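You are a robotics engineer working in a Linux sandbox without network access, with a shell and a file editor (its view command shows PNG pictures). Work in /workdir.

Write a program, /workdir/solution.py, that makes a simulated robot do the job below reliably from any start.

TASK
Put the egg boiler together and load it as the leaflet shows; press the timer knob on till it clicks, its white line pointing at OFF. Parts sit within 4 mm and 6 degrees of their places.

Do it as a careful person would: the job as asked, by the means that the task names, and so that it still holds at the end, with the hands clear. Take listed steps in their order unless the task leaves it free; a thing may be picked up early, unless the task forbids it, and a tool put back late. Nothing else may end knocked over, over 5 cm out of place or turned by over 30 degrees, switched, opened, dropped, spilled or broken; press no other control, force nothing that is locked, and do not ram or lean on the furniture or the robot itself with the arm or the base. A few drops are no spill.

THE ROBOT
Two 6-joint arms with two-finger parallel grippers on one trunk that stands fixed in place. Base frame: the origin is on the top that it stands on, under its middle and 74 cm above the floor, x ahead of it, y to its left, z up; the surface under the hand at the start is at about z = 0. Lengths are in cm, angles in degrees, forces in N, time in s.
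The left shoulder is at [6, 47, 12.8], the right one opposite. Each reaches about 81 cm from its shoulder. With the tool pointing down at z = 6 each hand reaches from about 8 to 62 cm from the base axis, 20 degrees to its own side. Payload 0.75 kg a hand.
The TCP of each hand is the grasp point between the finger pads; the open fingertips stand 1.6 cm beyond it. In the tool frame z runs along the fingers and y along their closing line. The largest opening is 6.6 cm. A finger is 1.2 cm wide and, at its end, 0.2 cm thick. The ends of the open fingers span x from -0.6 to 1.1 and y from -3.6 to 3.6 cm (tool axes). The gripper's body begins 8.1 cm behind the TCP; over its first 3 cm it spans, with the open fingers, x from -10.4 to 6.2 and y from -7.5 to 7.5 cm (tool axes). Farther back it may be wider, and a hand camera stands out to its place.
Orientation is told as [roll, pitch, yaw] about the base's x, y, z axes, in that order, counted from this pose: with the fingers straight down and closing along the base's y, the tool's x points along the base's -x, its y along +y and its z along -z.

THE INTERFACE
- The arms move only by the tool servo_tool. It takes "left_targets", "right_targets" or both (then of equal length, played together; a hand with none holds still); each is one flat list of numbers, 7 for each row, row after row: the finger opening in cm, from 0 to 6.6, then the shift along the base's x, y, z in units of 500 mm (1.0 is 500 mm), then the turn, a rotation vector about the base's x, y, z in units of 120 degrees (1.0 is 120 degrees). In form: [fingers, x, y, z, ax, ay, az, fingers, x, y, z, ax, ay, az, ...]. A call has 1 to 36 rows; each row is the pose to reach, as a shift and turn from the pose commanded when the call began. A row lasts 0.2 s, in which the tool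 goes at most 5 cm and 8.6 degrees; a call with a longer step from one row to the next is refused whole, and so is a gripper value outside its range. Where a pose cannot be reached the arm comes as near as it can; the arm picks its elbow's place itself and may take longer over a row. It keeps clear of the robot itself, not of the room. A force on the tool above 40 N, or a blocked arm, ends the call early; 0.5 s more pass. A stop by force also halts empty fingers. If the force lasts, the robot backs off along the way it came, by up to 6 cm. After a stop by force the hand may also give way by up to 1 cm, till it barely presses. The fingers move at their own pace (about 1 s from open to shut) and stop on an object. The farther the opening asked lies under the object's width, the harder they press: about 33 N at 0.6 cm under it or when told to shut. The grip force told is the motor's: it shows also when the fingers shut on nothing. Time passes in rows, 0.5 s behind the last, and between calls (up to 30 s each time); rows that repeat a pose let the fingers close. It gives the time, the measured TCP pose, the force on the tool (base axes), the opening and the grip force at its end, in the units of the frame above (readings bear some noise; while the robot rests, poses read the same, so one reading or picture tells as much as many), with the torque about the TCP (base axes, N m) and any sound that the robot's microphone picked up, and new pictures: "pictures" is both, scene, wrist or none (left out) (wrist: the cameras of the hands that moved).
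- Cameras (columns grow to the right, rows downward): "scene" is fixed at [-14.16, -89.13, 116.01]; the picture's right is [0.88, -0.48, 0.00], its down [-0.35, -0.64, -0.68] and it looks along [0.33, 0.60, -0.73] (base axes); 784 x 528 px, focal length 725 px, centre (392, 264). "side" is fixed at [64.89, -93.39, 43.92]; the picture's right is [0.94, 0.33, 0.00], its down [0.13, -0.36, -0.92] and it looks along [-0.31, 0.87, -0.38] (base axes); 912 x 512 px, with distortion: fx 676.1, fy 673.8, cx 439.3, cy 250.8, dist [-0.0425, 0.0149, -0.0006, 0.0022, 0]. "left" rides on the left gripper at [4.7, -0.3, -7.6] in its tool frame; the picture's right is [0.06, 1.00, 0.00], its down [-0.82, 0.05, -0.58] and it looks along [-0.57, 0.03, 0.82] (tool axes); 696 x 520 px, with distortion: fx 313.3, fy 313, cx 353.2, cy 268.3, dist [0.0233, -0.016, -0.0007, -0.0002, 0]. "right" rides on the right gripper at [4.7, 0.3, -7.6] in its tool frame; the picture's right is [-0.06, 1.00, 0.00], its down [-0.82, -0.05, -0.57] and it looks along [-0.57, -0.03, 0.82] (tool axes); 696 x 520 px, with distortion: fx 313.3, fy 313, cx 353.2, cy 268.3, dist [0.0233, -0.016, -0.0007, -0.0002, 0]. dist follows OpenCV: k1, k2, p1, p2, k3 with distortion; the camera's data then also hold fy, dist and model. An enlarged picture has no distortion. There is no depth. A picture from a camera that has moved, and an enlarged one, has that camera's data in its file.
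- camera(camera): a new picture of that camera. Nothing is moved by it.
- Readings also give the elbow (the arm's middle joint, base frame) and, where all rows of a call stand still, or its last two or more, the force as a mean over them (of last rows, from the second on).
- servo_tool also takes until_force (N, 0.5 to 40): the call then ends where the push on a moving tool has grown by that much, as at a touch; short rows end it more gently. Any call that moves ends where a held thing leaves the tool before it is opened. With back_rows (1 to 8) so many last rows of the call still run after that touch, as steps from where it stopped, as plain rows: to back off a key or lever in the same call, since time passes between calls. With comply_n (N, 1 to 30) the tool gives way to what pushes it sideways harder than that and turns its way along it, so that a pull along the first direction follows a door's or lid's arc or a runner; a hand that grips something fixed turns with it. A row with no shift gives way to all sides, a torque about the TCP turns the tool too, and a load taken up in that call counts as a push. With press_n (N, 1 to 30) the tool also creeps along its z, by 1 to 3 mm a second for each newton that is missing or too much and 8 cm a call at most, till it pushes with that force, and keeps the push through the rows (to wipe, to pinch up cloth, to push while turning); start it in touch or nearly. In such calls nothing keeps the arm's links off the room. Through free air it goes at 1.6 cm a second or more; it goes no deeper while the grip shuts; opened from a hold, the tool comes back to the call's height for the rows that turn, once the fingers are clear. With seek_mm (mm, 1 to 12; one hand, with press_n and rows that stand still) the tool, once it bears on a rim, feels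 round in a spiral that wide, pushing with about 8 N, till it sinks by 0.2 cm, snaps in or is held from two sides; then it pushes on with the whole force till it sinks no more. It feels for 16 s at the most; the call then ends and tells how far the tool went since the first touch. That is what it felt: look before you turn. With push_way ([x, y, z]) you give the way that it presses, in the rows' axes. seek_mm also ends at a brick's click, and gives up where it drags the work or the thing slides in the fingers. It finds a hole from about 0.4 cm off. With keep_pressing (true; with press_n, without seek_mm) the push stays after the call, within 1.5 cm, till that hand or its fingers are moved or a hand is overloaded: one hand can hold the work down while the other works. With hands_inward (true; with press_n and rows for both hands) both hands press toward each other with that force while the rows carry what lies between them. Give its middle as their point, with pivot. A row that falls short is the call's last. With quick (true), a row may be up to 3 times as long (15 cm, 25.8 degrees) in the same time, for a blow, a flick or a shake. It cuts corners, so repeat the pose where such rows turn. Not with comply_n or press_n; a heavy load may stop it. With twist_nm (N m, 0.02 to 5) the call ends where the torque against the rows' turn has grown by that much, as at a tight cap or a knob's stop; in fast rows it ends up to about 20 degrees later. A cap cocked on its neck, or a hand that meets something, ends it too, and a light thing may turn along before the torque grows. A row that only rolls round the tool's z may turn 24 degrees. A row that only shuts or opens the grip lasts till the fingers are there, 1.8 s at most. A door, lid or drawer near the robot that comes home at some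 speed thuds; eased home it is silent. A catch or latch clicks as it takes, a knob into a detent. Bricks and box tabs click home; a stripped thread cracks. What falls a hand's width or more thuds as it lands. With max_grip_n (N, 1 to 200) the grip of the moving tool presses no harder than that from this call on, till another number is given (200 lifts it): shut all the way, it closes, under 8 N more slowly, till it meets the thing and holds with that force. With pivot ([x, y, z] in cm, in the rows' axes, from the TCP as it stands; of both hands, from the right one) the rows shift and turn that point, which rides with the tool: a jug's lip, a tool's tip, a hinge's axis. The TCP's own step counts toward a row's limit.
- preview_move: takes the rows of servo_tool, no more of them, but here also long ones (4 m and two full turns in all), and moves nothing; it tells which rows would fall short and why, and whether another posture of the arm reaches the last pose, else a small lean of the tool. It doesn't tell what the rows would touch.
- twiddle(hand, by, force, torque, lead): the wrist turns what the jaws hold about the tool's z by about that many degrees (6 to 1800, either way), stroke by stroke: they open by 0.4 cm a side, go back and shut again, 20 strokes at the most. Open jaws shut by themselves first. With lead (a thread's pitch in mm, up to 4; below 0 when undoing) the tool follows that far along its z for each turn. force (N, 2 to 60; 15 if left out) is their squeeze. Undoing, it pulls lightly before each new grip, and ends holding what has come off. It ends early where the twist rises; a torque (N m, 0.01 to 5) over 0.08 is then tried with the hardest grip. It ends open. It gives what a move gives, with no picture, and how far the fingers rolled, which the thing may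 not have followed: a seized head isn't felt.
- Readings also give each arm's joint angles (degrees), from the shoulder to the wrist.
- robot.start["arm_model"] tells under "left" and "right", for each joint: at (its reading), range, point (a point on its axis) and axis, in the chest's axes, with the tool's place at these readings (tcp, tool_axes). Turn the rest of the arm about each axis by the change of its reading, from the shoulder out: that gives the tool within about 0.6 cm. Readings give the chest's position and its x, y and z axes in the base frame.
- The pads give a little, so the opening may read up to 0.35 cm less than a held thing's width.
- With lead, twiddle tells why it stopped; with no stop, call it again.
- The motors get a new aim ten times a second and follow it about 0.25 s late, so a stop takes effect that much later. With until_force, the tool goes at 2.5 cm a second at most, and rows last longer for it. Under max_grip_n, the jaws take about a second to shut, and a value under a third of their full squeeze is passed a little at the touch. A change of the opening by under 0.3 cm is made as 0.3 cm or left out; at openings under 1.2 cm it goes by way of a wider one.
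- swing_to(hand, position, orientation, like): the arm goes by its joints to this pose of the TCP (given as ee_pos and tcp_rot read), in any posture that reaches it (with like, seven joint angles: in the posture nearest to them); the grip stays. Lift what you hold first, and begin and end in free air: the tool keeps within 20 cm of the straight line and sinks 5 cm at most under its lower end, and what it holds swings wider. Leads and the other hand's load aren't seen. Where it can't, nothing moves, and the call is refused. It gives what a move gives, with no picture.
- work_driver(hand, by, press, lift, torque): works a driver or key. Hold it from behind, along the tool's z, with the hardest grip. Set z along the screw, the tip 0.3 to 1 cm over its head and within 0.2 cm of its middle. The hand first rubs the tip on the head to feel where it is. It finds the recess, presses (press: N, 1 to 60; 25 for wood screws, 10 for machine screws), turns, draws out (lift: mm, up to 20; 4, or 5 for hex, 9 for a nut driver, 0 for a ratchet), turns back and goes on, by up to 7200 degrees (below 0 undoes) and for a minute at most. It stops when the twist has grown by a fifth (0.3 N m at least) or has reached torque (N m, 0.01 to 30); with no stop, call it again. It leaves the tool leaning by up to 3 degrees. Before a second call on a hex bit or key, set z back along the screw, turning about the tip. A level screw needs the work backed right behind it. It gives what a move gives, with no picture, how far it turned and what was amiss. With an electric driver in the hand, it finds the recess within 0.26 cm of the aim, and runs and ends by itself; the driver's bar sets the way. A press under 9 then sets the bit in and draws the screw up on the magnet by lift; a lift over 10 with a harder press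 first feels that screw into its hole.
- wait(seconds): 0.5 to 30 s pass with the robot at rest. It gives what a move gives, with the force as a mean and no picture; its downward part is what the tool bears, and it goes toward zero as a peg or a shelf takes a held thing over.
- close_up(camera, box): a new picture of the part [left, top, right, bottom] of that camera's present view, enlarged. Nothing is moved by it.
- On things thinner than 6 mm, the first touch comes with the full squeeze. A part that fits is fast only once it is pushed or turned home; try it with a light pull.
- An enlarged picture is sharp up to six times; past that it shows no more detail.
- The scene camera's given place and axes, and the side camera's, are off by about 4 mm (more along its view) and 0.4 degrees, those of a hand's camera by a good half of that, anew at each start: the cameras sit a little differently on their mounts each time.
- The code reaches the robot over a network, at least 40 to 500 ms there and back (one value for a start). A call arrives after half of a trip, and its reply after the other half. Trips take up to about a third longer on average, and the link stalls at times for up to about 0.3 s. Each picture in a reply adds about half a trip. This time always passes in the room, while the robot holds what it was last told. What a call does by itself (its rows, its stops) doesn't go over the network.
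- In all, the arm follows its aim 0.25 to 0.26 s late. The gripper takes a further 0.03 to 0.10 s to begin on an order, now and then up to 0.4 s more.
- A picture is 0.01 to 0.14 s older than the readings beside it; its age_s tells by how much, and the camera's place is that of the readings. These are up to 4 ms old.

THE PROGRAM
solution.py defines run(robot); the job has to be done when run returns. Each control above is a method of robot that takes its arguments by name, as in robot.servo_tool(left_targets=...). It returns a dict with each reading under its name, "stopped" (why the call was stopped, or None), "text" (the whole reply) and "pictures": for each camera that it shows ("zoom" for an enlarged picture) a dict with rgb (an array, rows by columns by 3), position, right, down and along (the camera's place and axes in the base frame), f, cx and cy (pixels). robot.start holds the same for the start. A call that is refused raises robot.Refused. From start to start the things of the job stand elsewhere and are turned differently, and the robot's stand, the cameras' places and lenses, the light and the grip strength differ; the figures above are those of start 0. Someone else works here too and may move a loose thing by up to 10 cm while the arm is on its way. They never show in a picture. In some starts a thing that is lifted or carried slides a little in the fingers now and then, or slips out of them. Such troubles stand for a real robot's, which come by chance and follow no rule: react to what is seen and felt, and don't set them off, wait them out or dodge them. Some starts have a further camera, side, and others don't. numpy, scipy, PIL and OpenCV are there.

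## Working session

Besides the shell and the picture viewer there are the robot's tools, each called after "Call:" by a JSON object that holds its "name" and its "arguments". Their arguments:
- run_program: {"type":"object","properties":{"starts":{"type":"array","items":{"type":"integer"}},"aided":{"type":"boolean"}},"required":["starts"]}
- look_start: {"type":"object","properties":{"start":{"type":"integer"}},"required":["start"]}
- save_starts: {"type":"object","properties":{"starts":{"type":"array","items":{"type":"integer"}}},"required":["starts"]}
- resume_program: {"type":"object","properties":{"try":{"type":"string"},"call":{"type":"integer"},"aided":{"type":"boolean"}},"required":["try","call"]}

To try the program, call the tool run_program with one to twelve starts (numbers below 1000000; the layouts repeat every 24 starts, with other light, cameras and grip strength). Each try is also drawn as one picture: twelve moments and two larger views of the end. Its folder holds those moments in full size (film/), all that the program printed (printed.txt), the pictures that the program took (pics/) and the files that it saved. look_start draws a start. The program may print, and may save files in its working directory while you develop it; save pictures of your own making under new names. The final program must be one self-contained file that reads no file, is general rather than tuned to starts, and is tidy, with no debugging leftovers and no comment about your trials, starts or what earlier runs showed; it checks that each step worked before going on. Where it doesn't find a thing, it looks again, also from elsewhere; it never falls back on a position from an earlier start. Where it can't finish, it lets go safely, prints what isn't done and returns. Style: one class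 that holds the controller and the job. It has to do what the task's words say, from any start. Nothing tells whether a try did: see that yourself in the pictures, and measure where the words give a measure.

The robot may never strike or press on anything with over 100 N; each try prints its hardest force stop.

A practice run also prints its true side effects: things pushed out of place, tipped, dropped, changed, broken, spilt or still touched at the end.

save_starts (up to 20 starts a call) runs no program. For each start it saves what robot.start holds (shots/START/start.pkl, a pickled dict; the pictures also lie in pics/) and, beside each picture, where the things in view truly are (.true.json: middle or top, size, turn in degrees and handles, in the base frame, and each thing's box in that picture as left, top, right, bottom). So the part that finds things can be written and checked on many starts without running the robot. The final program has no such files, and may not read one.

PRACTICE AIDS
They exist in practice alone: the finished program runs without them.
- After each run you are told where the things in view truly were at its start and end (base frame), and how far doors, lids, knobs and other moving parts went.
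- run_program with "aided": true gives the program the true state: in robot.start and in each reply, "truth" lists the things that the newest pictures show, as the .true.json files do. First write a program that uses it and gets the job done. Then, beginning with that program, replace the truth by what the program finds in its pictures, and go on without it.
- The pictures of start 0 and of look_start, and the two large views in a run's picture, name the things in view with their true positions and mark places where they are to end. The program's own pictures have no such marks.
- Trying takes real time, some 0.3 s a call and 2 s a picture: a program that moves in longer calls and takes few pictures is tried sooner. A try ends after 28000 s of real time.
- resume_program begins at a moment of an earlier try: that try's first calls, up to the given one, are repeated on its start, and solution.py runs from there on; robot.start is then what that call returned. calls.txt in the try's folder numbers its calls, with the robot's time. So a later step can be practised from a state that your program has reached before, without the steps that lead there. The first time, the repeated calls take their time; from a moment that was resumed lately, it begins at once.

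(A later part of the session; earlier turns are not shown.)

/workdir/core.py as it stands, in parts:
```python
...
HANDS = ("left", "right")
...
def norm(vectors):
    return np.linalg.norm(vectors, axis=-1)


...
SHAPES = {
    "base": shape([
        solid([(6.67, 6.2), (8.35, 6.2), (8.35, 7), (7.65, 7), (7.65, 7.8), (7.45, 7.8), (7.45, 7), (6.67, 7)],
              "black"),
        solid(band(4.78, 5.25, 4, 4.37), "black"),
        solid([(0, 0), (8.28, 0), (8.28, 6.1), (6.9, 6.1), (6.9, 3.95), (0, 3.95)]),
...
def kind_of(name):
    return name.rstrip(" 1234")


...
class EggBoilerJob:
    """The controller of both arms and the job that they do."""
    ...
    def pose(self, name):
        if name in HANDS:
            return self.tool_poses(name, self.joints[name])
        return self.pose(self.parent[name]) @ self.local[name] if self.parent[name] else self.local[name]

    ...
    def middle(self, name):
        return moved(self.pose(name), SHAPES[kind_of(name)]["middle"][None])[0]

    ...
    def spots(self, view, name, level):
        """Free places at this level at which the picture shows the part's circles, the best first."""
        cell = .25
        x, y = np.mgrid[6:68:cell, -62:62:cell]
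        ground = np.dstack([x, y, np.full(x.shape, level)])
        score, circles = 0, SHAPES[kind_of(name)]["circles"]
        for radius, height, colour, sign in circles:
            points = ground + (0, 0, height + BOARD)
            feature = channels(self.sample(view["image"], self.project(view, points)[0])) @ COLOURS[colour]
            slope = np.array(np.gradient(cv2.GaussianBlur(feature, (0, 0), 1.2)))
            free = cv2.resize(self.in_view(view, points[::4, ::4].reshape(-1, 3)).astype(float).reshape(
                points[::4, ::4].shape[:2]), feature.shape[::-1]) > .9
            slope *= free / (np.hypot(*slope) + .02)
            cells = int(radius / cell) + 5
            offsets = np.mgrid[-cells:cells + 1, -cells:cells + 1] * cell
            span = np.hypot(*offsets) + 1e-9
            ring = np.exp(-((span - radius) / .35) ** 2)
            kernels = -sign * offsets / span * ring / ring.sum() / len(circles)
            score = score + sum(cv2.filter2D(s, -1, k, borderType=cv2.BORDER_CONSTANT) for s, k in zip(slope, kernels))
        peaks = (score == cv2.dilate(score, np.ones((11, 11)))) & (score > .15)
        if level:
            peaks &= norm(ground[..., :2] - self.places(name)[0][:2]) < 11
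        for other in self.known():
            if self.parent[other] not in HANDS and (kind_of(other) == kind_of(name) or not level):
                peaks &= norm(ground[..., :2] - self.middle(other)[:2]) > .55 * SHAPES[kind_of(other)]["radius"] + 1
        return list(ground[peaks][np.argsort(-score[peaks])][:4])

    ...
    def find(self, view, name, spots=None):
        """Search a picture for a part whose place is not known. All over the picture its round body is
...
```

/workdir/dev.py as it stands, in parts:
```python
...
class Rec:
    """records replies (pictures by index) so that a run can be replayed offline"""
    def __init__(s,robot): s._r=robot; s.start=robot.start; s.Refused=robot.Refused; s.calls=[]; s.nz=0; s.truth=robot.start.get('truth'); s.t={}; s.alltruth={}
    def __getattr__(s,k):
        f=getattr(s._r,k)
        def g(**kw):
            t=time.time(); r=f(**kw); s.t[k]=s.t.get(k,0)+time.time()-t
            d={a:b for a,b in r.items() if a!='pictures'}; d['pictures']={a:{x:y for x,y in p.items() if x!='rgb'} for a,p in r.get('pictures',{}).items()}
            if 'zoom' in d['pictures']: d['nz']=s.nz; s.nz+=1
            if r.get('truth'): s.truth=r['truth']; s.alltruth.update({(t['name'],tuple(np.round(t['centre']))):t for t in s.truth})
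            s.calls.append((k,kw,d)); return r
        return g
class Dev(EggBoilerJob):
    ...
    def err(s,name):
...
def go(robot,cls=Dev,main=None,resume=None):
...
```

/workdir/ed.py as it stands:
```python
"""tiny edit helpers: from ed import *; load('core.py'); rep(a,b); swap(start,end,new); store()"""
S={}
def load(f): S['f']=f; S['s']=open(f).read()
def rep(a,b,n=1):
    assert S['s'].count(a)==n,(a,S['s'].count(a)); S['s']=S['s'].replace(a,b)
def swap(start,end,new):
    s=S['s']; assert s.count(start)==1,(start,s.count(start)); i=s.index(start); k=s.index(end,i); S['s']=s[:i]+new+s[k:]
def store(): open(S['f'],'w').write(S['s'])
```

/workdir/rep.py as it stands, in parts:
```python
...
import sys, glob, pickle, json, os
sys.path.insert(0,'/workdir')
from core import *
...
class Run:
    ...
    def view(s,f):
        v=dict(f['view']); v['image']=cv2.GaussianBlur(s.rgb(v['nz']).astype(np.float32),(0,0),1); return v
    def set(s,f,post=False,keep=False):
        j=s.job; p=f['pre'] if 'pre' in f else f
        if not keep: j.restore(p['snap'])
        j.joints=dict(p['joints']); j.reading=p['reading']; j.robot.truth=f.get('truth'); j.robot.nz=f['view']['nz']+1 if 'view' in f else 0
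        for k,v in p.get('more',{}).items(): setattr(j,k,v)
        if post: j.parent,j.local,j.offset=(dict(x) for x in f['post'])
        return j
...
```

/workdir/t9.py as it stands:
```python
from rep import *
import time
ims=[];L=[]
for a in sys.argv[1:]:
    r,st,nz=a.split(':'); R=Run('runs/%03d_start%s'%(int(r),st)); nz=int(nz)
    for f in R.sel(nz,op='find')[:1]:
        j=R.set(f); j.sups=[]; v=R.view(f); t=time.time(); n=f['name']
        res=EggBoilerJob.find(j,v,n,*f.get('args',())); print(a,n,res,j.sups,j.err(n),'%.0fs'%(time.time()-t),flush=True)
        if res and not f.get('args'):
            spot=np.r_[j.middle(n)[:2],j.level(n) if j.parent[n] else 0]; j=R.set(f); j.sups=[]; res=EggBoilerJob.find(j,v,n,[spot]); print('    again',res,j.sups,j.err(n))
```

```bash
cd /workdir; cat > /tmp/e.py <<'E'
import sys; sys.path.insert(0,'/workdir')
from ed import *
load('core.py')
rep('''            if self.parent[other] not in HANDS and (kind_of(other) == kind_of(name) or not level):
                peaks &= norm(ground[..., :2] - self.middle(other)[:2]) > .55 * SHAPES[kind_of(other)]["radius"] + 1
''','''            radius = SHAPES[kind_of(other)]["radius"]
            rival = kind_of(other) == kind_of(name) or not level and radius > SHAPES[kind_of(name)]["radius"] / 2
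            if rival and self.parent[other] not in HANDS:
                peaks &= norm(ground[..., :2] - self.middle(other)[:2]) > .55 * radius + 1
''')
store()
E
python3 /tmp/e.py; awk 'length>120' core.py; timeout 550 python3 t9.py 31:119:144 31:119:145 31:119:146 | cut -c1-230
cat > cmpfind.py <<'E'
# cmpfind.py kinds runs: replays finds and lists only those whose outcome or place changes
from rep import *
import time
kinds=sys.argv[1].split(','); N=0; t0=time.time()
for r in sys.argv[2:]:
  p=r.split(':')
  for d in sorted(glob.glob('runs/%03d_start%s'%(int(p[0]),p[1] if len(p)>1 else '*'))):
    R=Run(d)
    for f in R.fits:
        n=f['name']
        if kind_of(n) not in kinds or f['op']!='find': continue
        if not f['res'] and max([x or 0 for x in f['sups']]+[0])<.3: continue
        j=R.set(f,post=True); T0=j.pose(n) if f['res'] else None; e0=j.err(n) if f['res'] else ''
        j=R.set(f); j.sups=[]; v=R.view(f); a=f.get('args',()); res=EggBoilerJob.find(j,v,n,*a); N+=1
        if res!=f['res'] or res and (norm((j.pose(n)-T0)[:3,3])>.4 or j.pose(n)[:3,2]@T0[:3,2]<.97):
            print(d[5:],v['nz'],n,'close' if a else '','begun' if n in j.begun else '',f['res'],max(x or 0 for x in f['sups']),e0,'->',res,max([x or 0 for x in j.sups]+[0]),j.err(n) if res else '',flush=True)
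print('replayed',N,'%.0fs'%(time.time()-t0))
E
(timeout 500 python3 cmpfind.py egg 33 > /tmp/a.txt & timeout 500 python3 cmpfind.py "ring,lid,dish,egg rack,cup rack,knob,base,cup" 33 >/tmp/b.txt; wait); cat /tmp/a.txt /tmp/b.txt | cut -c1-200
```

```text
31:119:144 ring True [0.39, 0.82, 0.81, 0.25, 0.38, 0.38, 0.09, 0.1, 0.13, 0.2, 0.31, 0.27, 0.19, 0.23, 0.16, 0.15, 0.17, 0.16, 0.15, 0.15, 0.17, 0.19, 0.23, 0.19] err [ 0.18  0.91 -0.18] tilt 13.4/13 4s
    again True [0.4, 0.84, 0.81] err [ 0.17  0.91 -0.17] tilt 13.4/13
31:119:145 ring True [0.41, 0.84, 0.82, 0.19, 0.2, 0.16, 0.2, 0.21, 0.21, 0.18, 0.34, 0.32, 0.19, 0.2, 0.23, 0.18, 0.17, 0.21, 0.18, 0.15, 0.15] err [ 0.26  0.85 -0.09] tilt 13.2/13 4s
    again True [0.4, 0.83, 0.84] err [ 0.24  0.85 -0.08] tilt 13.2/13
31:119:146 ring True [0.41, 0.79, 0.43, 0.27, 0.32, 0.26, 0.42, 0.33, 0.39, 0.32, 0.41, 0.36, 0.13, 0.22, 0.21] err [ 0.13  1.   -0.17] tilt 13.5/13 2s
    again True [0.41, 0.82, 0.38] err [ 0.13  0.98 -0.2 ] tilt 13.4/13
033_start124 8 egg 2   True 0.86 err [-0.59  0.62  0.07] tilt 1.0/0 -> True 0.86 err [-0.48  0.71 -0.35] tilt 0.8/0
033_start125 13 egg 4   True 0.82 err [0.11 0.46 0.48] tilt 0.9/0 -> True 0.82 err [-0.11  0.19 -0.59] tilt 3.5/0
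033_start126 9 egg 1   True 0.88 err [-0.15  0.53  0.66] tilt 2.2/0 -> True 0.88 err [-0.46  0.54 -0.2 ] tilt 0.5/0
033_start128 7 egg 3   True 0.88 err [0.28 0.28 0.48] tilt 3.1/0 -> True 0.89 err [0.3  0.33 0.06] tilt 11.7/0
033_start129 11 egg 4   True 0.86 err [ 0.72  0.78 -0.1 ] tilt 2.0/0 -> True 0.86 err [ 0.53  0.65 -0.8 ] tilt 4.4/0
replayed 166 330s
033_start125 3 cup 1 close  True 0.92 err [-0.32  1.58 -0.19] tilt 0.1/0 -> True 0.9 err [ 0.23  1.52 -0.09] tilt 0.2/0
033_start126 7 cup 2 close  True 0.66 err [-0.45  1.54 -1.03] tilt 0.3/0 -> False 0.88 
replayed 352 308s
```

```bash
cd /workdir; cp core.py core_v13.py; cat >> dev.py <<'E'

class Dropper2(Dropper):
    CHANCE={'knob':.5,'dish':.3,'egg rack':.5,'egg':0,'ring':.6,'cup rack':.6,'cup':.9,'lid':0}
E
cat > solution.py <<'E'
import sys; sys.path.insert(0,"/workdir"); import dev
def run(robot): dev.go(robot, dev.Dropper2)
E
```

```text
(no output)
```

Call:
{"name": "run_program", "arguments": {"starts": [97,110,113,114,115,116,117,119], "aided": true}}

```text
start 97: the program ran to its end; ended at 1269 s after 642 calls; force stops 0; side effects: none; picture: runs/036_start97/film.png
truly, at the start (base frame, cm): egg boiler base middle [37.0, 0.0, 3.9], turned -90.0 degrees; water dish middle [27.8, -35.3, 1.6], turned 160.0 degrees; red egg rack middle [30.6, 19.9, 3.4], turned -94.0 degrees; white egg middle [18.9, 42.4, 2.9], turned -30.0 degrees; white egg middle [31.9, 40.4, 4.3], turned -90.0 degrees; white egg middle [17.6, 16.5, 2.9], turned -104.0 degrees; white egg middle [31.9, 33.6, 4.3], turned -90.0 degrees; steam ring middle [51.5, 41.7, 4.0], turned -95.0 degrees; white cup rack middle [29.3, -19.8, 3.1], turned -90.0 degrees; poaching cup middle [43.5, 21.0,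 2.2], turned -90.0 degrees; poaching cup middle [50.0, 15.5, 2.2], turned -90.0 degrees; boiler lid middle [51.2, -31.7, 5.0], turned 97.0 degrees; timer knob middle [51.3, 3.4, 0.9], turned 2.0 degrees; red napkin middle [30.8, -57.2, 2.1], its own corners [[31.3, -55.2, 0.1], [40.4, -59.6, 0.2], [37.1, -49.0, 0.1], [20.7, -53.4, 0.1]], 33% lying open; green drying board middle [37.5, -28.0, 0.4], turned -90.0 degrees; green drying board middle [37.5, 28.0, 1.2], turned -90.0 degrees
truly, at the end (base frame, cm): egg boiler base middle [37.0, 0.1, 3.9], turned -91.0 degrees; water dish middle [39.5, 0.1, 4.8], turned 130.0 degrees; red egg rack middle [39.5, -0.1, 9.6], turned -90.0 degrees; white egg middle [36.4, 3.0, 9.2], turned 140.0 degrees; white egg middle [42.6, 3.0, 9.2], turned -160.0 degrees; white egg middle [42.6, -3.2, 9.1], turned -150.0 degrees; white egg middle [36.4, -3.2, 9.1], turned 120.0 degrees; steam ring middle [39.5, 0.1, 10.4], turned 168.0 degrees; white cup rack middle [39.4, 0.0, 15.3], turned -87.0 degrees; poaching cup middle [39.2, 4.1, 13.6], turned 20.0 degrees; poaching cup middle [39.5, -4.1, 13.6], turned -129.0 degrees; boiler lid middle [51.2, -31.7, 5.0], turned 97.0 degrees; timer knob middle [28.7, 0.1, 3.9], turned -91.0 degrees; red napkin middle [30.8, -57.2, 2.1], its own corners [[31.3, -55.2, 0.1], [40.4, -59.6, 0.2], [37.1, -49.0, 0.1], [20.7, -53.4, 0.1]], 33% lying open; green drying board middle [37.5, 28.0, 1.2], turned -90.0 degrees; green drying board middle [37.5, -28.0, 0.4], turned -90.0 degrees
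0.19, 0.23] 
[642 z268] travel right [ 26.   -43.    27.78] q [ 12. -18.  96.  -2. 102.  -1.] miss [ 0.3   0.07 -0.89] 7.1s cpu 0.0
[642 z268] MISSING cup rack
Trying again: the cup rack is nowhere to be seen.
Stopping: the cup rack could not be seated.
Not in place: cup rack, cup 1, cup 2, lid.
offsets {'left': array([-0.07, -0.06,  0.28,  1.93,  0.5 , -1.11]), 'right': array([-0.08,  0.01, -0.58,  1.59, -0.53,  1.39])}
real 1836 s {'servo_tool': 1086, 'close_up': 326, 'wait': 3, 'camera': 2}

start 110: the program ran to its end; ended at 941 s after 495 calls; force stops 0; side effects: none; picture: runs/036_start110/film.png
truly, at the start (base frame, cm): egg boiler base middle [35.7, 1.3, 3.9], turned -92.0 degrees; water dish middle [26.6, -39.3, 1.6], turned 148.0 degrees; red egg rack middle [29.3, 19.5, 3.4], turned -90.0 degrees; white egg middle [25.1, 40.4, 4.3], turned -90.0 degrees; white egg middle [31.9, 40.4, 4.3], turned -90.0 degrees; white egg middle [18.2, 21.1, 2.9], turned 5.0 degrees; white egg middle [31.9, 33.6, 4.3], turned -90.0 degrees; steam ring middle [44.8, 45.9, 4.1], turned 95.0 degrees; white cup rack middle [29.3, -19.8, 3.1], turned -90.0 degrees; poaching cup middle [43.5, 21.0, 2.2], turned -90.0 degrees; poaching cup middle [50.0, 15.5, 2.2], turned -90.0 degrees; boiler lid middle [45.0, -35.5, 5.0], turned -90.0 degrees; timer knob middle [48.4, -17.7, 1.7], turned -75.0 degrees; green drying board middle [37.5, 28.0, 1.2], turned -90.0 degrees; green drying board middle [37.5, -28.0, 0.4], turned -90.0 degrees; egg boiler leaflet middle [66.9, -2.2, 13.3], turned -91.0 degrees
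truly, at the end (base frame, cm): egg boiler base middle [35.7, 1.3, 3.9], turned -92.0 degrees; water dish middle [38.2, 1.3, 4.8], turned -114.0 degrees; red egg rack middle [38.4, 1.2, 9.6], turned -91.0 degrees; white egg middle [35.4, 4.4, 9.2], turned -45.0 degrees; white egg middle [41.6, 4.3, 9.2], turned -172.0 degrees; white egg middle [41.5, -2.0, 9.2], turned 43.0 degrees; white egg middle [35.3, -1.8, 9.1], turned -31.0 degrees; steam ring middle [38.3, 1.2, 10.4], turned 33.0 degrees; white cup rack middle [38.3, 1.1, 15.3], turned -91.0 degrees; poaching cup middle [38.4, 5.2, 13.6], turned -134.0 degrees; poaching cup middle [38.2, -3.0, 13.6], turned -90.0 degrees; boiler lid middle [38.4, 1.3, 17.2], turned -62.0 degrees; timer knob middle [27.5, 1.5, 3.9], turned -93.0 degrees; red napkin middle [30.8, -57.1, 2.1], its own corners [[31.3, -55.2, 0.1], [40.4, -59.5, 0.2], [37.2, -49.0, 0.1], [20.7, -53.4, 0.1]], 33% lying open; green drying board middle [37.5, 28.0, 1.2], turned -90.0 degrees; green drying board middle [37.5, -28.0, 0.4], turned -90.0 degrees
.2 ] tilt 0 yaw 30.0
[494 z197] travel left [26.   43.   27.81] q [-10. -19.  96.  -5. 103.  -2.] miss [ 0.34  0.11 -0.71] 5.6s cpu 0.0
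[495 z197] travel right [ 26.   -43.    27.81] q [ 12. -19.  97.  -1. 101.   1.] miss [ 0.6   0.11 -0.44] 4.0s cpu 0.0
The egg boiler is put together and loaded.
offsets {'left': array([-1.89,  0.47, -0.52,  5.02, -1.55,  1.49]), 'right': array([-0.27,  0.11, -0.75,  0.58, -0.22, -1.07])}
real 1339 s {'servo_tool': 804, 'close_up': 289, 'wait': 5, 'camera': 3}

start 113: the program ran to its end; ended at 1410 s after 606 calls; force stops 0; side effects: none; picture: runs/036_start113/film.png
truly, at the start (base frame, cm): egg boiler base middle [35.8, -0.2, 3.9], turned 83.0 degrees; water dish middle [27.5, -38.0, 1.6], turned -90.0 degrees; red egg rack middle [29.3, 19.5, 3.4], turned -90.0 degrees; white egg middle [15.1, 35.3, 2.2], turned -82.0 degrees; white egg middle [31.9, 40.4, 4.3], turned -90.0 degrees; white egg middle [17.6, 28.8, 2.9], turned -29.0 degrees; white egg middle [31.9, 33.6, 4.3], turned -90.0 degrees; steam ring middle [48.4, 41.0, 4.1], turned -118.0 degrees; white cup rack middle [29.3, -19.8, 3.1], turned -90.0 degrees; poaching cup middle [40.8, 20.0, 2.2], turned 174.0 degrees; poaching cup middle [50.0, 15.5, 2.2], turned -90.0 degrees; boiler lid middle [50.7, -32.1, 5.0], turned -170.0 degrees; timer knob middle [51.0, -19.4, 1.7], turned -82.0 degrees; green drying board middle [37.5, 28.0, 1.2], turned -90.0 degrees; green drying board middle [37.5, -28.0, 0.4], turned -90.0 degrees; egg boiler leaflet middle [66.6, 1.4, 13.3], turned -89.0 degrees
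truly, at the end (base frame, cm): egg boiler base middle [35.7, -0.3, 3.9], turned 82.0 degrees; water dish middle [33.2, 0.0, 4.8], turned -44.0 degrees; red egg rack middle [33.2, 0.2, 9.6], turned -100.0 degrees; white egg middle [35.8, -3.4, 9.1], turned -40.0 degrees; white egg middle [30.7, 3.7, 9.2], turned -138.0 degrees; white egg middle [36.8, 2.7, 9.2], turned -133.0 degrees; white egg middle [29.7, -2.4, 9.1], turned -40.0 degrees; steam ring middle [33.1, 0.1, 10.4], turned -130.0 degrees; white cup rack middle [32.5, -12.2, 8.3], turned -77.0 degrees; poaching cup middle [41.9, 19.6, 2.2], turned 172.0 degrees; poaching cup middle [48.7, 16.8, 2.2], turned -82.0 degrees; boiler lid middle [50.7, -32.1, 5.0], turned -170.0 degrees; timer knob middle [43.9, -1.4, 3.9], turned 81.0 degrees; red napkin middle [30.8, -57.1, 2.1], its own corners [[31.3, -55.2, 0.1], [40.4, -59.5, 0.2], [37.2, -49.0, 0.1], [20.7, -53.4, 0.1]], 33% lying open; green drying board middle [37.5, 28.0, 1.2], turned -90.0 degrees; green drying board middle [37.5, -28.0, 0.4], turned -90.0 degrees
7, 0.18, 0.27] 
[606 z248] travel right [ 26.  -43.   27.8] q [ 13. -17.  95.  -2.  99.  -3.] miss [-0.01 -0.03 -0.87] 6.2s cpu 0.0
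[606 z248] MISSING cup rack
Trying again: the cup rack is nowhere to be seen.
Stopping: the cup rack could not be seated.
Not in place: cup rack, cup 1, cup 2, lid.
offsets {'left': array([-0.05, -0.2 ,  0.1 , -0.29,  0.46, -5.46]), 'right': array([-1.26, -0.26, -0.1 ,  1.96,  2.18,  3.  ])}
real 2203 s {'servo_tool': 1036, 'close_up': 351, 'wait': 7, 'camera': 4}

start 114: the program ran to its end; ended at 942 s after 620 calls; force stops 0; side effects: none; picture: runs/036_start114/film.png
truly, at the start (base frame, cm): egg boiler base middle [37.4, -1.4, 3.9], turned -91.0 degrees; water dish middle [26.5, -38.3, 1.6], turned -91.0 degrees; red egg rack middle [30.8, 19.2, 3.4], turned 178.0 degrees; white egg middle [17.5, 36.9, 2.9], turned -139.0 degrees; white egg middle [31.9, 40.4, 4.3], turned -90.0 degrees; white egg middle [17.2, 25.6, 2.9], turned 124.0 degrees; white egg middle [31.9, 33.6, 4.3], turned -90.0 degrees; steam ring middle [49.2, 44.9, 4.0], turned -89.0 degrees; white cup rack middle [26.9, -20.1, 3.1], turned -180.0 degrees; poaching cup middle [50.0, 21.7, 2.2], turned -23.0 degrees; poaching cup middle [45.4, 13.3, 2.2], turned -19.0 degrees; boiler lid middle [52.4, -32.9, 5.0], turned -11.0 degrees; timer knob middle [40.1, -18.6, 1.7], turned 176.0 degrees; green drying board middle [37.5, 28.0, 1.2], turned -90.0 degrees; green drying board middle [36.7, -28.5, 0.4], turned -91.0 degrees; egg boiler leaflet middle [67.5, 1.0, 13.3], turned -90.0 degrees
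truly, at the end (base frame, cm): egg boiler base middle [37.4, -1.4, 3.9], turned -91.0 degrees; water dish middle [39.8, -1.5, 4.8], turned -13.0 degrees; red egg rack middle [39.9, -1.4, 9.6], turned 177.0 degrees; white egg middle [36.9, 1.9, 9.2], turned 38.0 degrees; white egg middle [43.1, 1.5, 9.2], turned -159.0 degrees; white egg middle [42.8, -4.7, 9.2], turned -114.0 degrees; white egg middle [36.6, -4.3, 9.2], turned 110.0 degrees; steam ring middle [39.9, -1.4, 10.4], turned -130.0 degrees; white cup rack middle [39.8, -1.3, 15.3], turned -90.0 degrees; poaching cup middle [39.9, 2.7, 13.6], turned 6.0 degrees; poaching cup middle [39.8, -5.4, 13.6], turned 86.0 degrees; boiler lid middle [40.0, -1.5, 17.2], turned 17.0 degrees; timer knob middle [29.1, -1.2, 3.9], turned -88.0 degrees; red napkin middle [30.8, -57.2, 2.1], its own corners [[31.3, -55.2, 0.1], [40.4, -59.6, 0.2], [37.1, -49.0, 0.1], [20.7, -53.4, 0.1]], 33% lying open; green drying board middle [36.7, -28.5, 0.4], turned -91.0 degrees; green drying board middle [37.5, 28.0, 1.2], turned -90.0 degrees
2 ] tilt 0 yaw 108.0
[619 z247] travel left [26.   42.97 27.8 ] q [-12. -18.  96.   1. 102.   1.] miss [ 0.28  0.26 -0.55] 4.2s cpu 0.0
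[620 z247] travel right [ 26.   -43.03  27.8 ] q [ 12. -18.  95.  -0.  99.  -3.] miss [ 0.22  0.06 -1.07] 3.5s cpu 0.0
The egg boiler is put together and loaded.
offsets {'left': array([-0.09, -0.46, -0.18, -1.83, -1.48, -0.7 ]), 'right': array([-1.16, -0.45,  0.29,  0.35,  1.98,  2.62])}
real 1455 s {'servo_tool': 868, 'close_up': 291, 'wait': 5, 'camera': 4}

start 115: the program ran to its end; ended at 905 s after 540 calls; force stops 0; side effects: none; picture: runs/036_start115/film.png
truly, at the start (base frame, cm): egg boiler base middle [35.3, 0.5, 3.9], turned -93.0 degrees; water dish middle [26.3, -35.5, 1.6], turned 150.0 degrees; red egg rack middle [29.3, 19.5, 3.4], turned -90.0 degrees; white egg middle [19.7, 43.2, 2.7], turned -91.0 degrees; white egg middle [27.3, 49.3, 2.3], turned 176.0 degrees; white egg middle [17.3, 22.3, 2.9], turned 132.0 degrees; white egg middle [31.9, 33.6, 4.3], turned -90.0 degrees; steam ring middle [51.3, 36.8, 4.2], turned -125.0 degrees; white cup rack middle [29.3, -19.8, 3.1], turned -90.0 degrees; poaching cup middle [43.5, 21.0, 2.2], turned -90.0 degrees; poaching cup middle [51.3, 12.8, 2.2], turned 179.0 degrees; boiler lid middle [47.8, -31.3, 5.0], turned 93.0 degrees; timer knob middle [42.8, -12.6, 1.7], turned -80.0 degrees; green drying board middle [37.5, 28.0, 1.2], turned -90.0 degrees; green drying board middle [37.5, -28.0, 0.4], turned -90.0 degrees; egg boiler leaflet middle [65.5, 0.0, 13.3], turned -90.0 degrees
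truly, at the end (base frame, cm): egg boiler base middle [35.3, 0.5, 3.9], turned -93.0 degrees; water dish middle [37.8, 0.4, 4.8], turned -143.0 degrees; red egg rack middle [37.7, 0.4, 9.6], turned -92.0 degrees; white egg middle [40.7, -2.8, 9.2], turned -133.0 degrees; white egg middle [34.5, -2.5, 9.1], turned 88.0 degrees; white egg middle [40.9, 3.4, 9.1], turned 57.0 degrees; white egg middle [34.7, 3.7, 9.1], turned -123.0 degrees; steam ring middle [37.8, 0.3, 10.4], turned -160.0 degrees; white cup rack middle [37.9, 0.2, 15.3], turned -93.0 degrees; poaching cup middle [38.1, 4.4, 13.6], turned -70.0 degrees; poaching cup middle [37.7, -3.8, 13.6], turned 93.0 degrees; boiler lid middle [37.8, 0.2, 17.2], turned 122.0 degrees; timer knob middle [27.1, 0.9, 3.9], turned -95.0 degrees; red napkin middle [30.8, -57.1, 2.1], its own corners [[31.3, -55.2, 0.1], [40.4, -59.5, 0.2], [37.2, -49.0, 0.1], [20.7, -53.4, 0.1]], 33% lying open; green drying board middle [37.5, 28.0, 1.2], turned -90.0 degrees; green drying board middle [37.5, -28.0, 0.4], turned -90.0 degrees
 ] tilt 0 yaw -145.0
[539 z218] travel left [26.   43.01 27.8 ] q [-11. -19.  96.  -0. 101.   2.] miss [ 0.29 -0.11 -0.68] 4.4s cpu 0.0
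[540 z218] travel right [ 26.   -42.99  27.8 ] q [ 11. -19.  96.   2. 102.   3.] miss [ 0.42  0.2  -0.84] 3.4s cpu 0.0
The egg boiler is put together and loaded.
offsets {'left': array([-0.13, -0.01, -0.31,  0.65,  0.03, -1.32]), 'right': array([ 0.58,  0.18, -0.07, -2.09, -0.19, -2.66])}
real 1366 s {'servo_tool': 797, 'close_up': 225, 'wait': 6, 'camera': 3}

start 116: the program ran to its end; ended at 1150 s after 494 calls; force stops 0; side effects: none; picture: runs/036_start116/film.png
truly, at the start (base frame, cm): egg boiler base middle [36.9, -0.5, 3.9], turned -90.0 degrees; water dish middle [24.8, -38.8, 1.6], turned -119.0 degrees; red egg rack middle [29.3, 19.5, 3.4], turned -90.0 degrees; white egg middle [17.9, 37.3, 2.9], turned -142.0 degrees; white egg middle [31.9, 40.4, 4.3], turned -90.0 degrees; white egg middle [18.3, 29.5, 2.9], turned 80.0 degrees; white egg middle [31.9, 33.6, 4.3], turned -90.0 degrees; steam ring middle [43.5, 37.4, 4.2], turned -90.0 degrees; white cup rack middle [31.0, -18.4, 3.1], turned -5.0 degrees; poaching cup middle [43.5, 21.0, 2.2], turned -90.0 degrees; poaching cup middle [50.0, 15.5, 2.2], turned -90.0 degrees; boiler lid middle [50.3, -32.1, 5.0], turned 92.0 degrees; timer knob middle [52.4, -15.3, 1.7], turned -57.0 degrees; red napkin middle [30.8, -57.2, 2.1], its own corners [[31.3, -55.2, 0.1], [40.4, -59.6, 0.2], [37.1, -49.0, 0.1], [20.7, -53.4, 0.1]], 33% lying open; green drying board middle [37.5, 28.0, 1.2], turned -90.0 degrees; green drying board middle [37.5, -28.0, 0.4], turned -90.0 degrees
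truly, at the end (base frame, cm): egg boiler base middle [36.9, -0.5, 3.9], turned -90.0 degrees; water dish middle [39.4, -0.5, 4.8], turned -129.0 degrees; red egg rack middle [39.4, -0.4, 9.6], turned -90.0 degrees; white egg middle [36.3, 2.7, 9.2], turned 47.0 degrees; white egg middle [42.5, 2.7, 9.2], turned -162.0 degrees; white egg middle [36.3, -3.5, 9.2], turned -98.0 degrees; white egg middle [42.5, -3.6, 9.2], turned -150.0 degrees; steam ring middle [21.3, 5.7, 8.1], turned -163.0 degrees; white cup rack middle [31.0, -18.4, 3.1], turned -5.0 degrees; poaching cup middle [43.5, 21.0, 2.2], turned -90.0 degrees; poaching cup middle [50.0, 15.5, 2.2], turned -90.0 degrees; boiler lid middle [50.3, -32.1, 5.0], turned 92.0 degrees; timer knob middle [28.6, -0.5, 3.9], turned -94.0 degrees; red napkin middle [30.8, -57.2, 2.1], its own corners [[31.3, -55.2, 0.1], [40.4, -59.6, 0.2], [37.1, -49.0, 0.1], [20.7, -53.4, 0.1]], 33% lying open; green drying board middle [37.5, 28.0, 1.2], turned -90.0 degrees; green drying board middle [37.5, -28.0, 0.4], turned -90.0 degrees
7 -0.1 ] tilt 0.4/0
[494 z207] travel right [ 26.   -43.    27.78] q [ 11. -19.  96.   3. 100.  -2.] miss [ 0.2  -0.09 -0.39] 7.8s cpu 0.0
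[494 z207] MISSING ring
Trying again: the ring is nowhere to be seen.
Stopping: the ring could not be seated.
Not in place: ring, cup rack, cup 1, cup 2, lid.
offsets {'left': array([ 0.94, -0.07, -0.25, -1.75,  2.11, -1.24]), 'right': array([ 0.99,  0.23, -0.18, -2.68,  0.35,  1.94])}
real 1694 s {'servo_tool': 880, 'close_up': 289, 'wait': 4, 'camera': 2}

start 117: the program ran to its end; ended at 1294 s after 705 calls; force stops 0; side effects: none; picture: runs/036_start117/film.png
truly, at the start (base frame, cm): egg boiler base middle [35.9, 0.1, 3.9], turned -90.0 degrees; water dish middle [26.2, -38.7, 1.6], turned -88.0 degrees; red egg rack middle [29.3, 19.5, 3.4], turned -90.0 degrees; white egg middle [18.3, 35.4, 2.9], turned -83.0 degrees; white egg middle [31.9, 40.4, 4.3], turned -90.0 degrees; white egg middle [25.1, 33.6, 4.3], turned -90.0 degrees; white egg middle [21.3, 48.7, 2.3], turned -16.0 degrees; steam ring middle [49.7, 38.6, 4.2], turned -112.0 degrees; white cup rack middle [27.5, -20.4, 3.1], turned -88.0 degrees; poaching cup middle [43.5, 21.0, 2.2], turned -90.0 degrees; poaching cup middle [50.0, 15.5, 2.2], turned -90.0 degrees; boiler lid middle [52.2, -38.9, 4.8], turned -1.0 degrees; timer knob middle [46.6, -11.8, 1.7], turned 117.0 degrees; red napkin middle [30.8, -57.2, 2.1], its own corners [[31.3, -55.2, 0.1], [40.4, -59.6, 0.2], [37.1, -49.0, 0.1], [20.7, -53.4, 0.1]], 33% lying open; green drying board middle [36.0, -28.4, 0.4], turned -88.0 degrees; green drying board middle [37.5, 28.0, 1.2], turned -90.0 degrees
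truly, at the end (base frame, cm): 
 cup 1 False [0.34, 0.24, 0.16] 
[705 z305] travel right [ 26.01 -43.    27.79] q [ 11. -19.  97.   1.  99.  -3.] miss [ 0.23  0.   -0.18] 7.1s cpu 0.0
[705 z305] MISSING cup 1
Trying again: the cup 1 is nowhere to be seen.
Stopping: the cup 1 could not be seated.
Not in place: cup 1, cup 2, lid.
offsets {'left': array([ 0.2 ,  0.3 , -0.34,  0.29,  2.18,  2.58]), 'right': array([ 0.78,  0.28, -0.8 , -1.53,  1.41,  2.98])}
real 1788 s {'servo_tool': 937, 'close_up': 344, 'wait': 6, 'camera': 4}

start 119: the program ran to its end; ended at 1214 s after 713 calls; force stops 0; side effects: none; picture: runs/036_start119/film.png
truly, at the start (base frame, cm): egg boiler base middle [38.6, 1.2, 3.9], turned 92.0 degrees; water dish middle [27.5, -38.0, 1.6], turned -90.0 degrees; red egg rack middle [29.3, 19.5, 3.4], turned -90.0 degrees; white egg middle [19.0, 37.2, 2.9], turned 107.0 degrees; white egg middle [31.9, 40.4, 4.3], turned -90.0 degrees; white egg middle [15.1, 15.3, 2.9], turned 40.0 degrees; white egg middle [38.8, 29.0, 2.9], turned -88.0 degrees; steam ring middle [56.2, 33.9, 4.0], turned 178.0 degrees; white cup rack middle [26.8, -19.6, 3.1], turned 92.0 degrees; poaching cup middle [43.5, 21.0, 2.2], turned -90.0 degrees; poaching cup middle [50.0, 15.5, 2.2], turned -90.0 degrees; boiler lid middle [54.9, -36.9, 4.9], turned 52.0 degrees; timer knob middle [50.0, -11.8, 1.7], turned 118.0 degrees; green drying board middle [37.5, 28.0, 1.2], turned -90.0 degrees; green drying board middle [37.5, -28.0, 0.4], turned -90.0 degrees; egg boiler leaflet middle [66.5, -1.6, 13.3], turned -88.0 degrees
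truly, at the end (base frame, cm): egg boiler base middle [38.6, 1.1, 3.9], turned 90.0 degrees; water dish middle [36.1, 1.0, 4.8], turned -99.0 degrees; red egg rack middle [36.0, 1.1, 9.6], turned -90.0 degrees; white egg middle [32.8, 4.2, 9.2], turned 87.0 degrees; white egg middle [39.0, 4.2, 9.2], turned -83.0 degrees; white egg middle [32.9, -2.0, 9.2], turned -94.0 degrees; white egg middle [39.1, -2.0, 9.2], turned -40.0 degrees; steam ring middle [36.1, 1.1, 10.4], turned 178.0 degrees; white cup rack middle [36.2, 1.1, 15.3], turned 89.0 degrees; poaching cup middle [36.2, 5.3, 13.6], turned -66.0 degrees; poaching cup middle [36.0, -2.9, 13.6], turned -93.0 degrees; boiler lid middle [36.2, 1.0, 17.2], turned 106.0 degrees; timer knob middle [46.9, 1.1, 3.9], turned 89.0 degrees; red napkin middle [30.8, -57.2, 2.1], its own corners [[31.3, -55.2, 0.1], [40.4, -59.6, 0.2], [37.1, -49.0, 0.1], [20.7, -53.4, 0.1]], 33% lying open; green drying board middle [37.5, 28.0, 1.2], turned -90.0 degrees; green drying board middle [37.5, -28.0, 0.4], turned -90.0 degrees
.2] tilt 0 yaw 16.0
[712 z280] travel left [25.99 43.   27.81] q [-12. -18.  96.  -4.  99.  -1.] miss [-0.02  0.25 -0.12] 4.9s cpu 0.0
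[713 z280] travel right [ 25.99 -43.    27.81] q [ 11. -19.  96.  -2. 104.  -4.] miss [ 0.38  0.21 -0.81] 3.7s cpu 0.0
The egg boiler is put together and loaded.
offsets {'left': array([-0.31,  0.15, -0.3 ,  3.86,  1.72,  0.43]), 'right': array([ 0.13, -0.08, -0.08,  2.24, -2.83,  3.29])}
real 1786 s {'servo_tool': 1047, 'close_up': 331, 'wait': 4, 'camera': 3}
```

```bash
cd /workdir && ls && wc -l core.py sol_034.py dev.py && for s in 97 117; do echo "== $s"; grep -E "DROP|LOCATE|RIGHTING|Trying|Stopping|Error" runs/036_start$s/printed.txt | cut -c1-220; done
```

```text
__pycache__
a.py
c_.py
cmpfind.py
core.py
core_v1.py
core_v10.py
core_v11.py
core_v12.py
core_v13.py
core_v2.py
core_v3.py
core_v4.py
core_v5.py
core_v6.py
core_v7.py
core_v8.py
core_v9.py
dev.py
dg.py
e028.txt
e2.py
e3.py
ed.py
eggfit.py
eggs.pkl
err.pkl
exp1.py
exp_drop.py
fin.py
fr.py
fr2.py
m1.py
m2.py
m3.py
m4.py
m5.py
m6.py
m7.py
meas.py
mont.py
ov.py
p_.py
pics
rep.py
replay.py
res2.py
resid.py
runs
shots
sol_028.py
sol_034.py
solution.py
start0
summ.py
t1.py
t2.py
t3.py
t4.py
t5.py
t6.py
t7.py
t8.py
t9.py
truth.py
v0.py
v1.py
view
x1.py
  1503 core.py
  1454 sol_034.py
   219 dev.py
  3176 total
== 97
[322 z127] DROP ring row 6/21 from [52.29 28.87 16.12] landed ([52.8, 38.3, 4.0], 'tilt', 5) base [39.65  0.45]
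Trying again: dropped.
[324 z127] LOCATE ring
[431 z169] DROP cup 2 row 7/18 from [42.33 11.87 16.03] landed ([43.6, 15.4, 2.2], 'tilt', 0) base [39.69  0.36]
Trying again: dropped.
[433 z169] LOCATE cup 2
[529 z211] LOCATE cup rack
Trying again: no grasp brings the cup rack to its place.
[537 z216] LOCATE cup rack
Trying again: the cup rack is nowhere to be seen.
[573 z233] LOCATE cup rack
Trying again: no grasp brings the cup rack to its place.
[604 z249] LOCATE cup rack
Trying again: the cup rack is nowhere to be seen.
Stopping: the cup rack could not be seated.
== 117
[113 z50] DROP dish row 5/20 from [ 35.58 -29.16  12.57] landed ([30.3, -36.2, 1.6], 'tilt', 0) base [38.08  0.23]
Trying again: dropped.
[115 z50] LOCATE dish
[166 z70] DROP egg rack row 8/12 from [37.19  3.1  13.92] landed ([33.9, 11.6, 7.3], 'tilt', 38) base [38.12  0.2 ]
Trying again: dropped.
[168 z70] LOCATE egg rack
[363 z147] DROP ring row 8/19 from [48.65 16.95 15.97] landed ([52.2, 24.9, 5.2], 'tilt', 14) base [38.17  0.18]
Trying again: dropped.
[365 z147] LOCATE ring
[555 z223] DROP cup 1 row 14/25 from [45.94  6.24 23.18] landed ([50.5, -5.2, 1.4], 'tilt', 180) base [38.26  0.23]
Trying again: dropped.
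[557 z223] LOCATE cup 1
Trying again: the cup 1 is nowhere to be seen.
[596 z243] LOCATE cup 1
Trying again: the cup 1 is nowhere to be seen.
[630 z263] LOCATE cup 1
Trying again: no grasp stands the cup 1 up.
[667 z285] LOCATE cup 1
Trying again: the cup 1 is nowhere to be seen.
Stopping: the cup 1 could not be seated.
```

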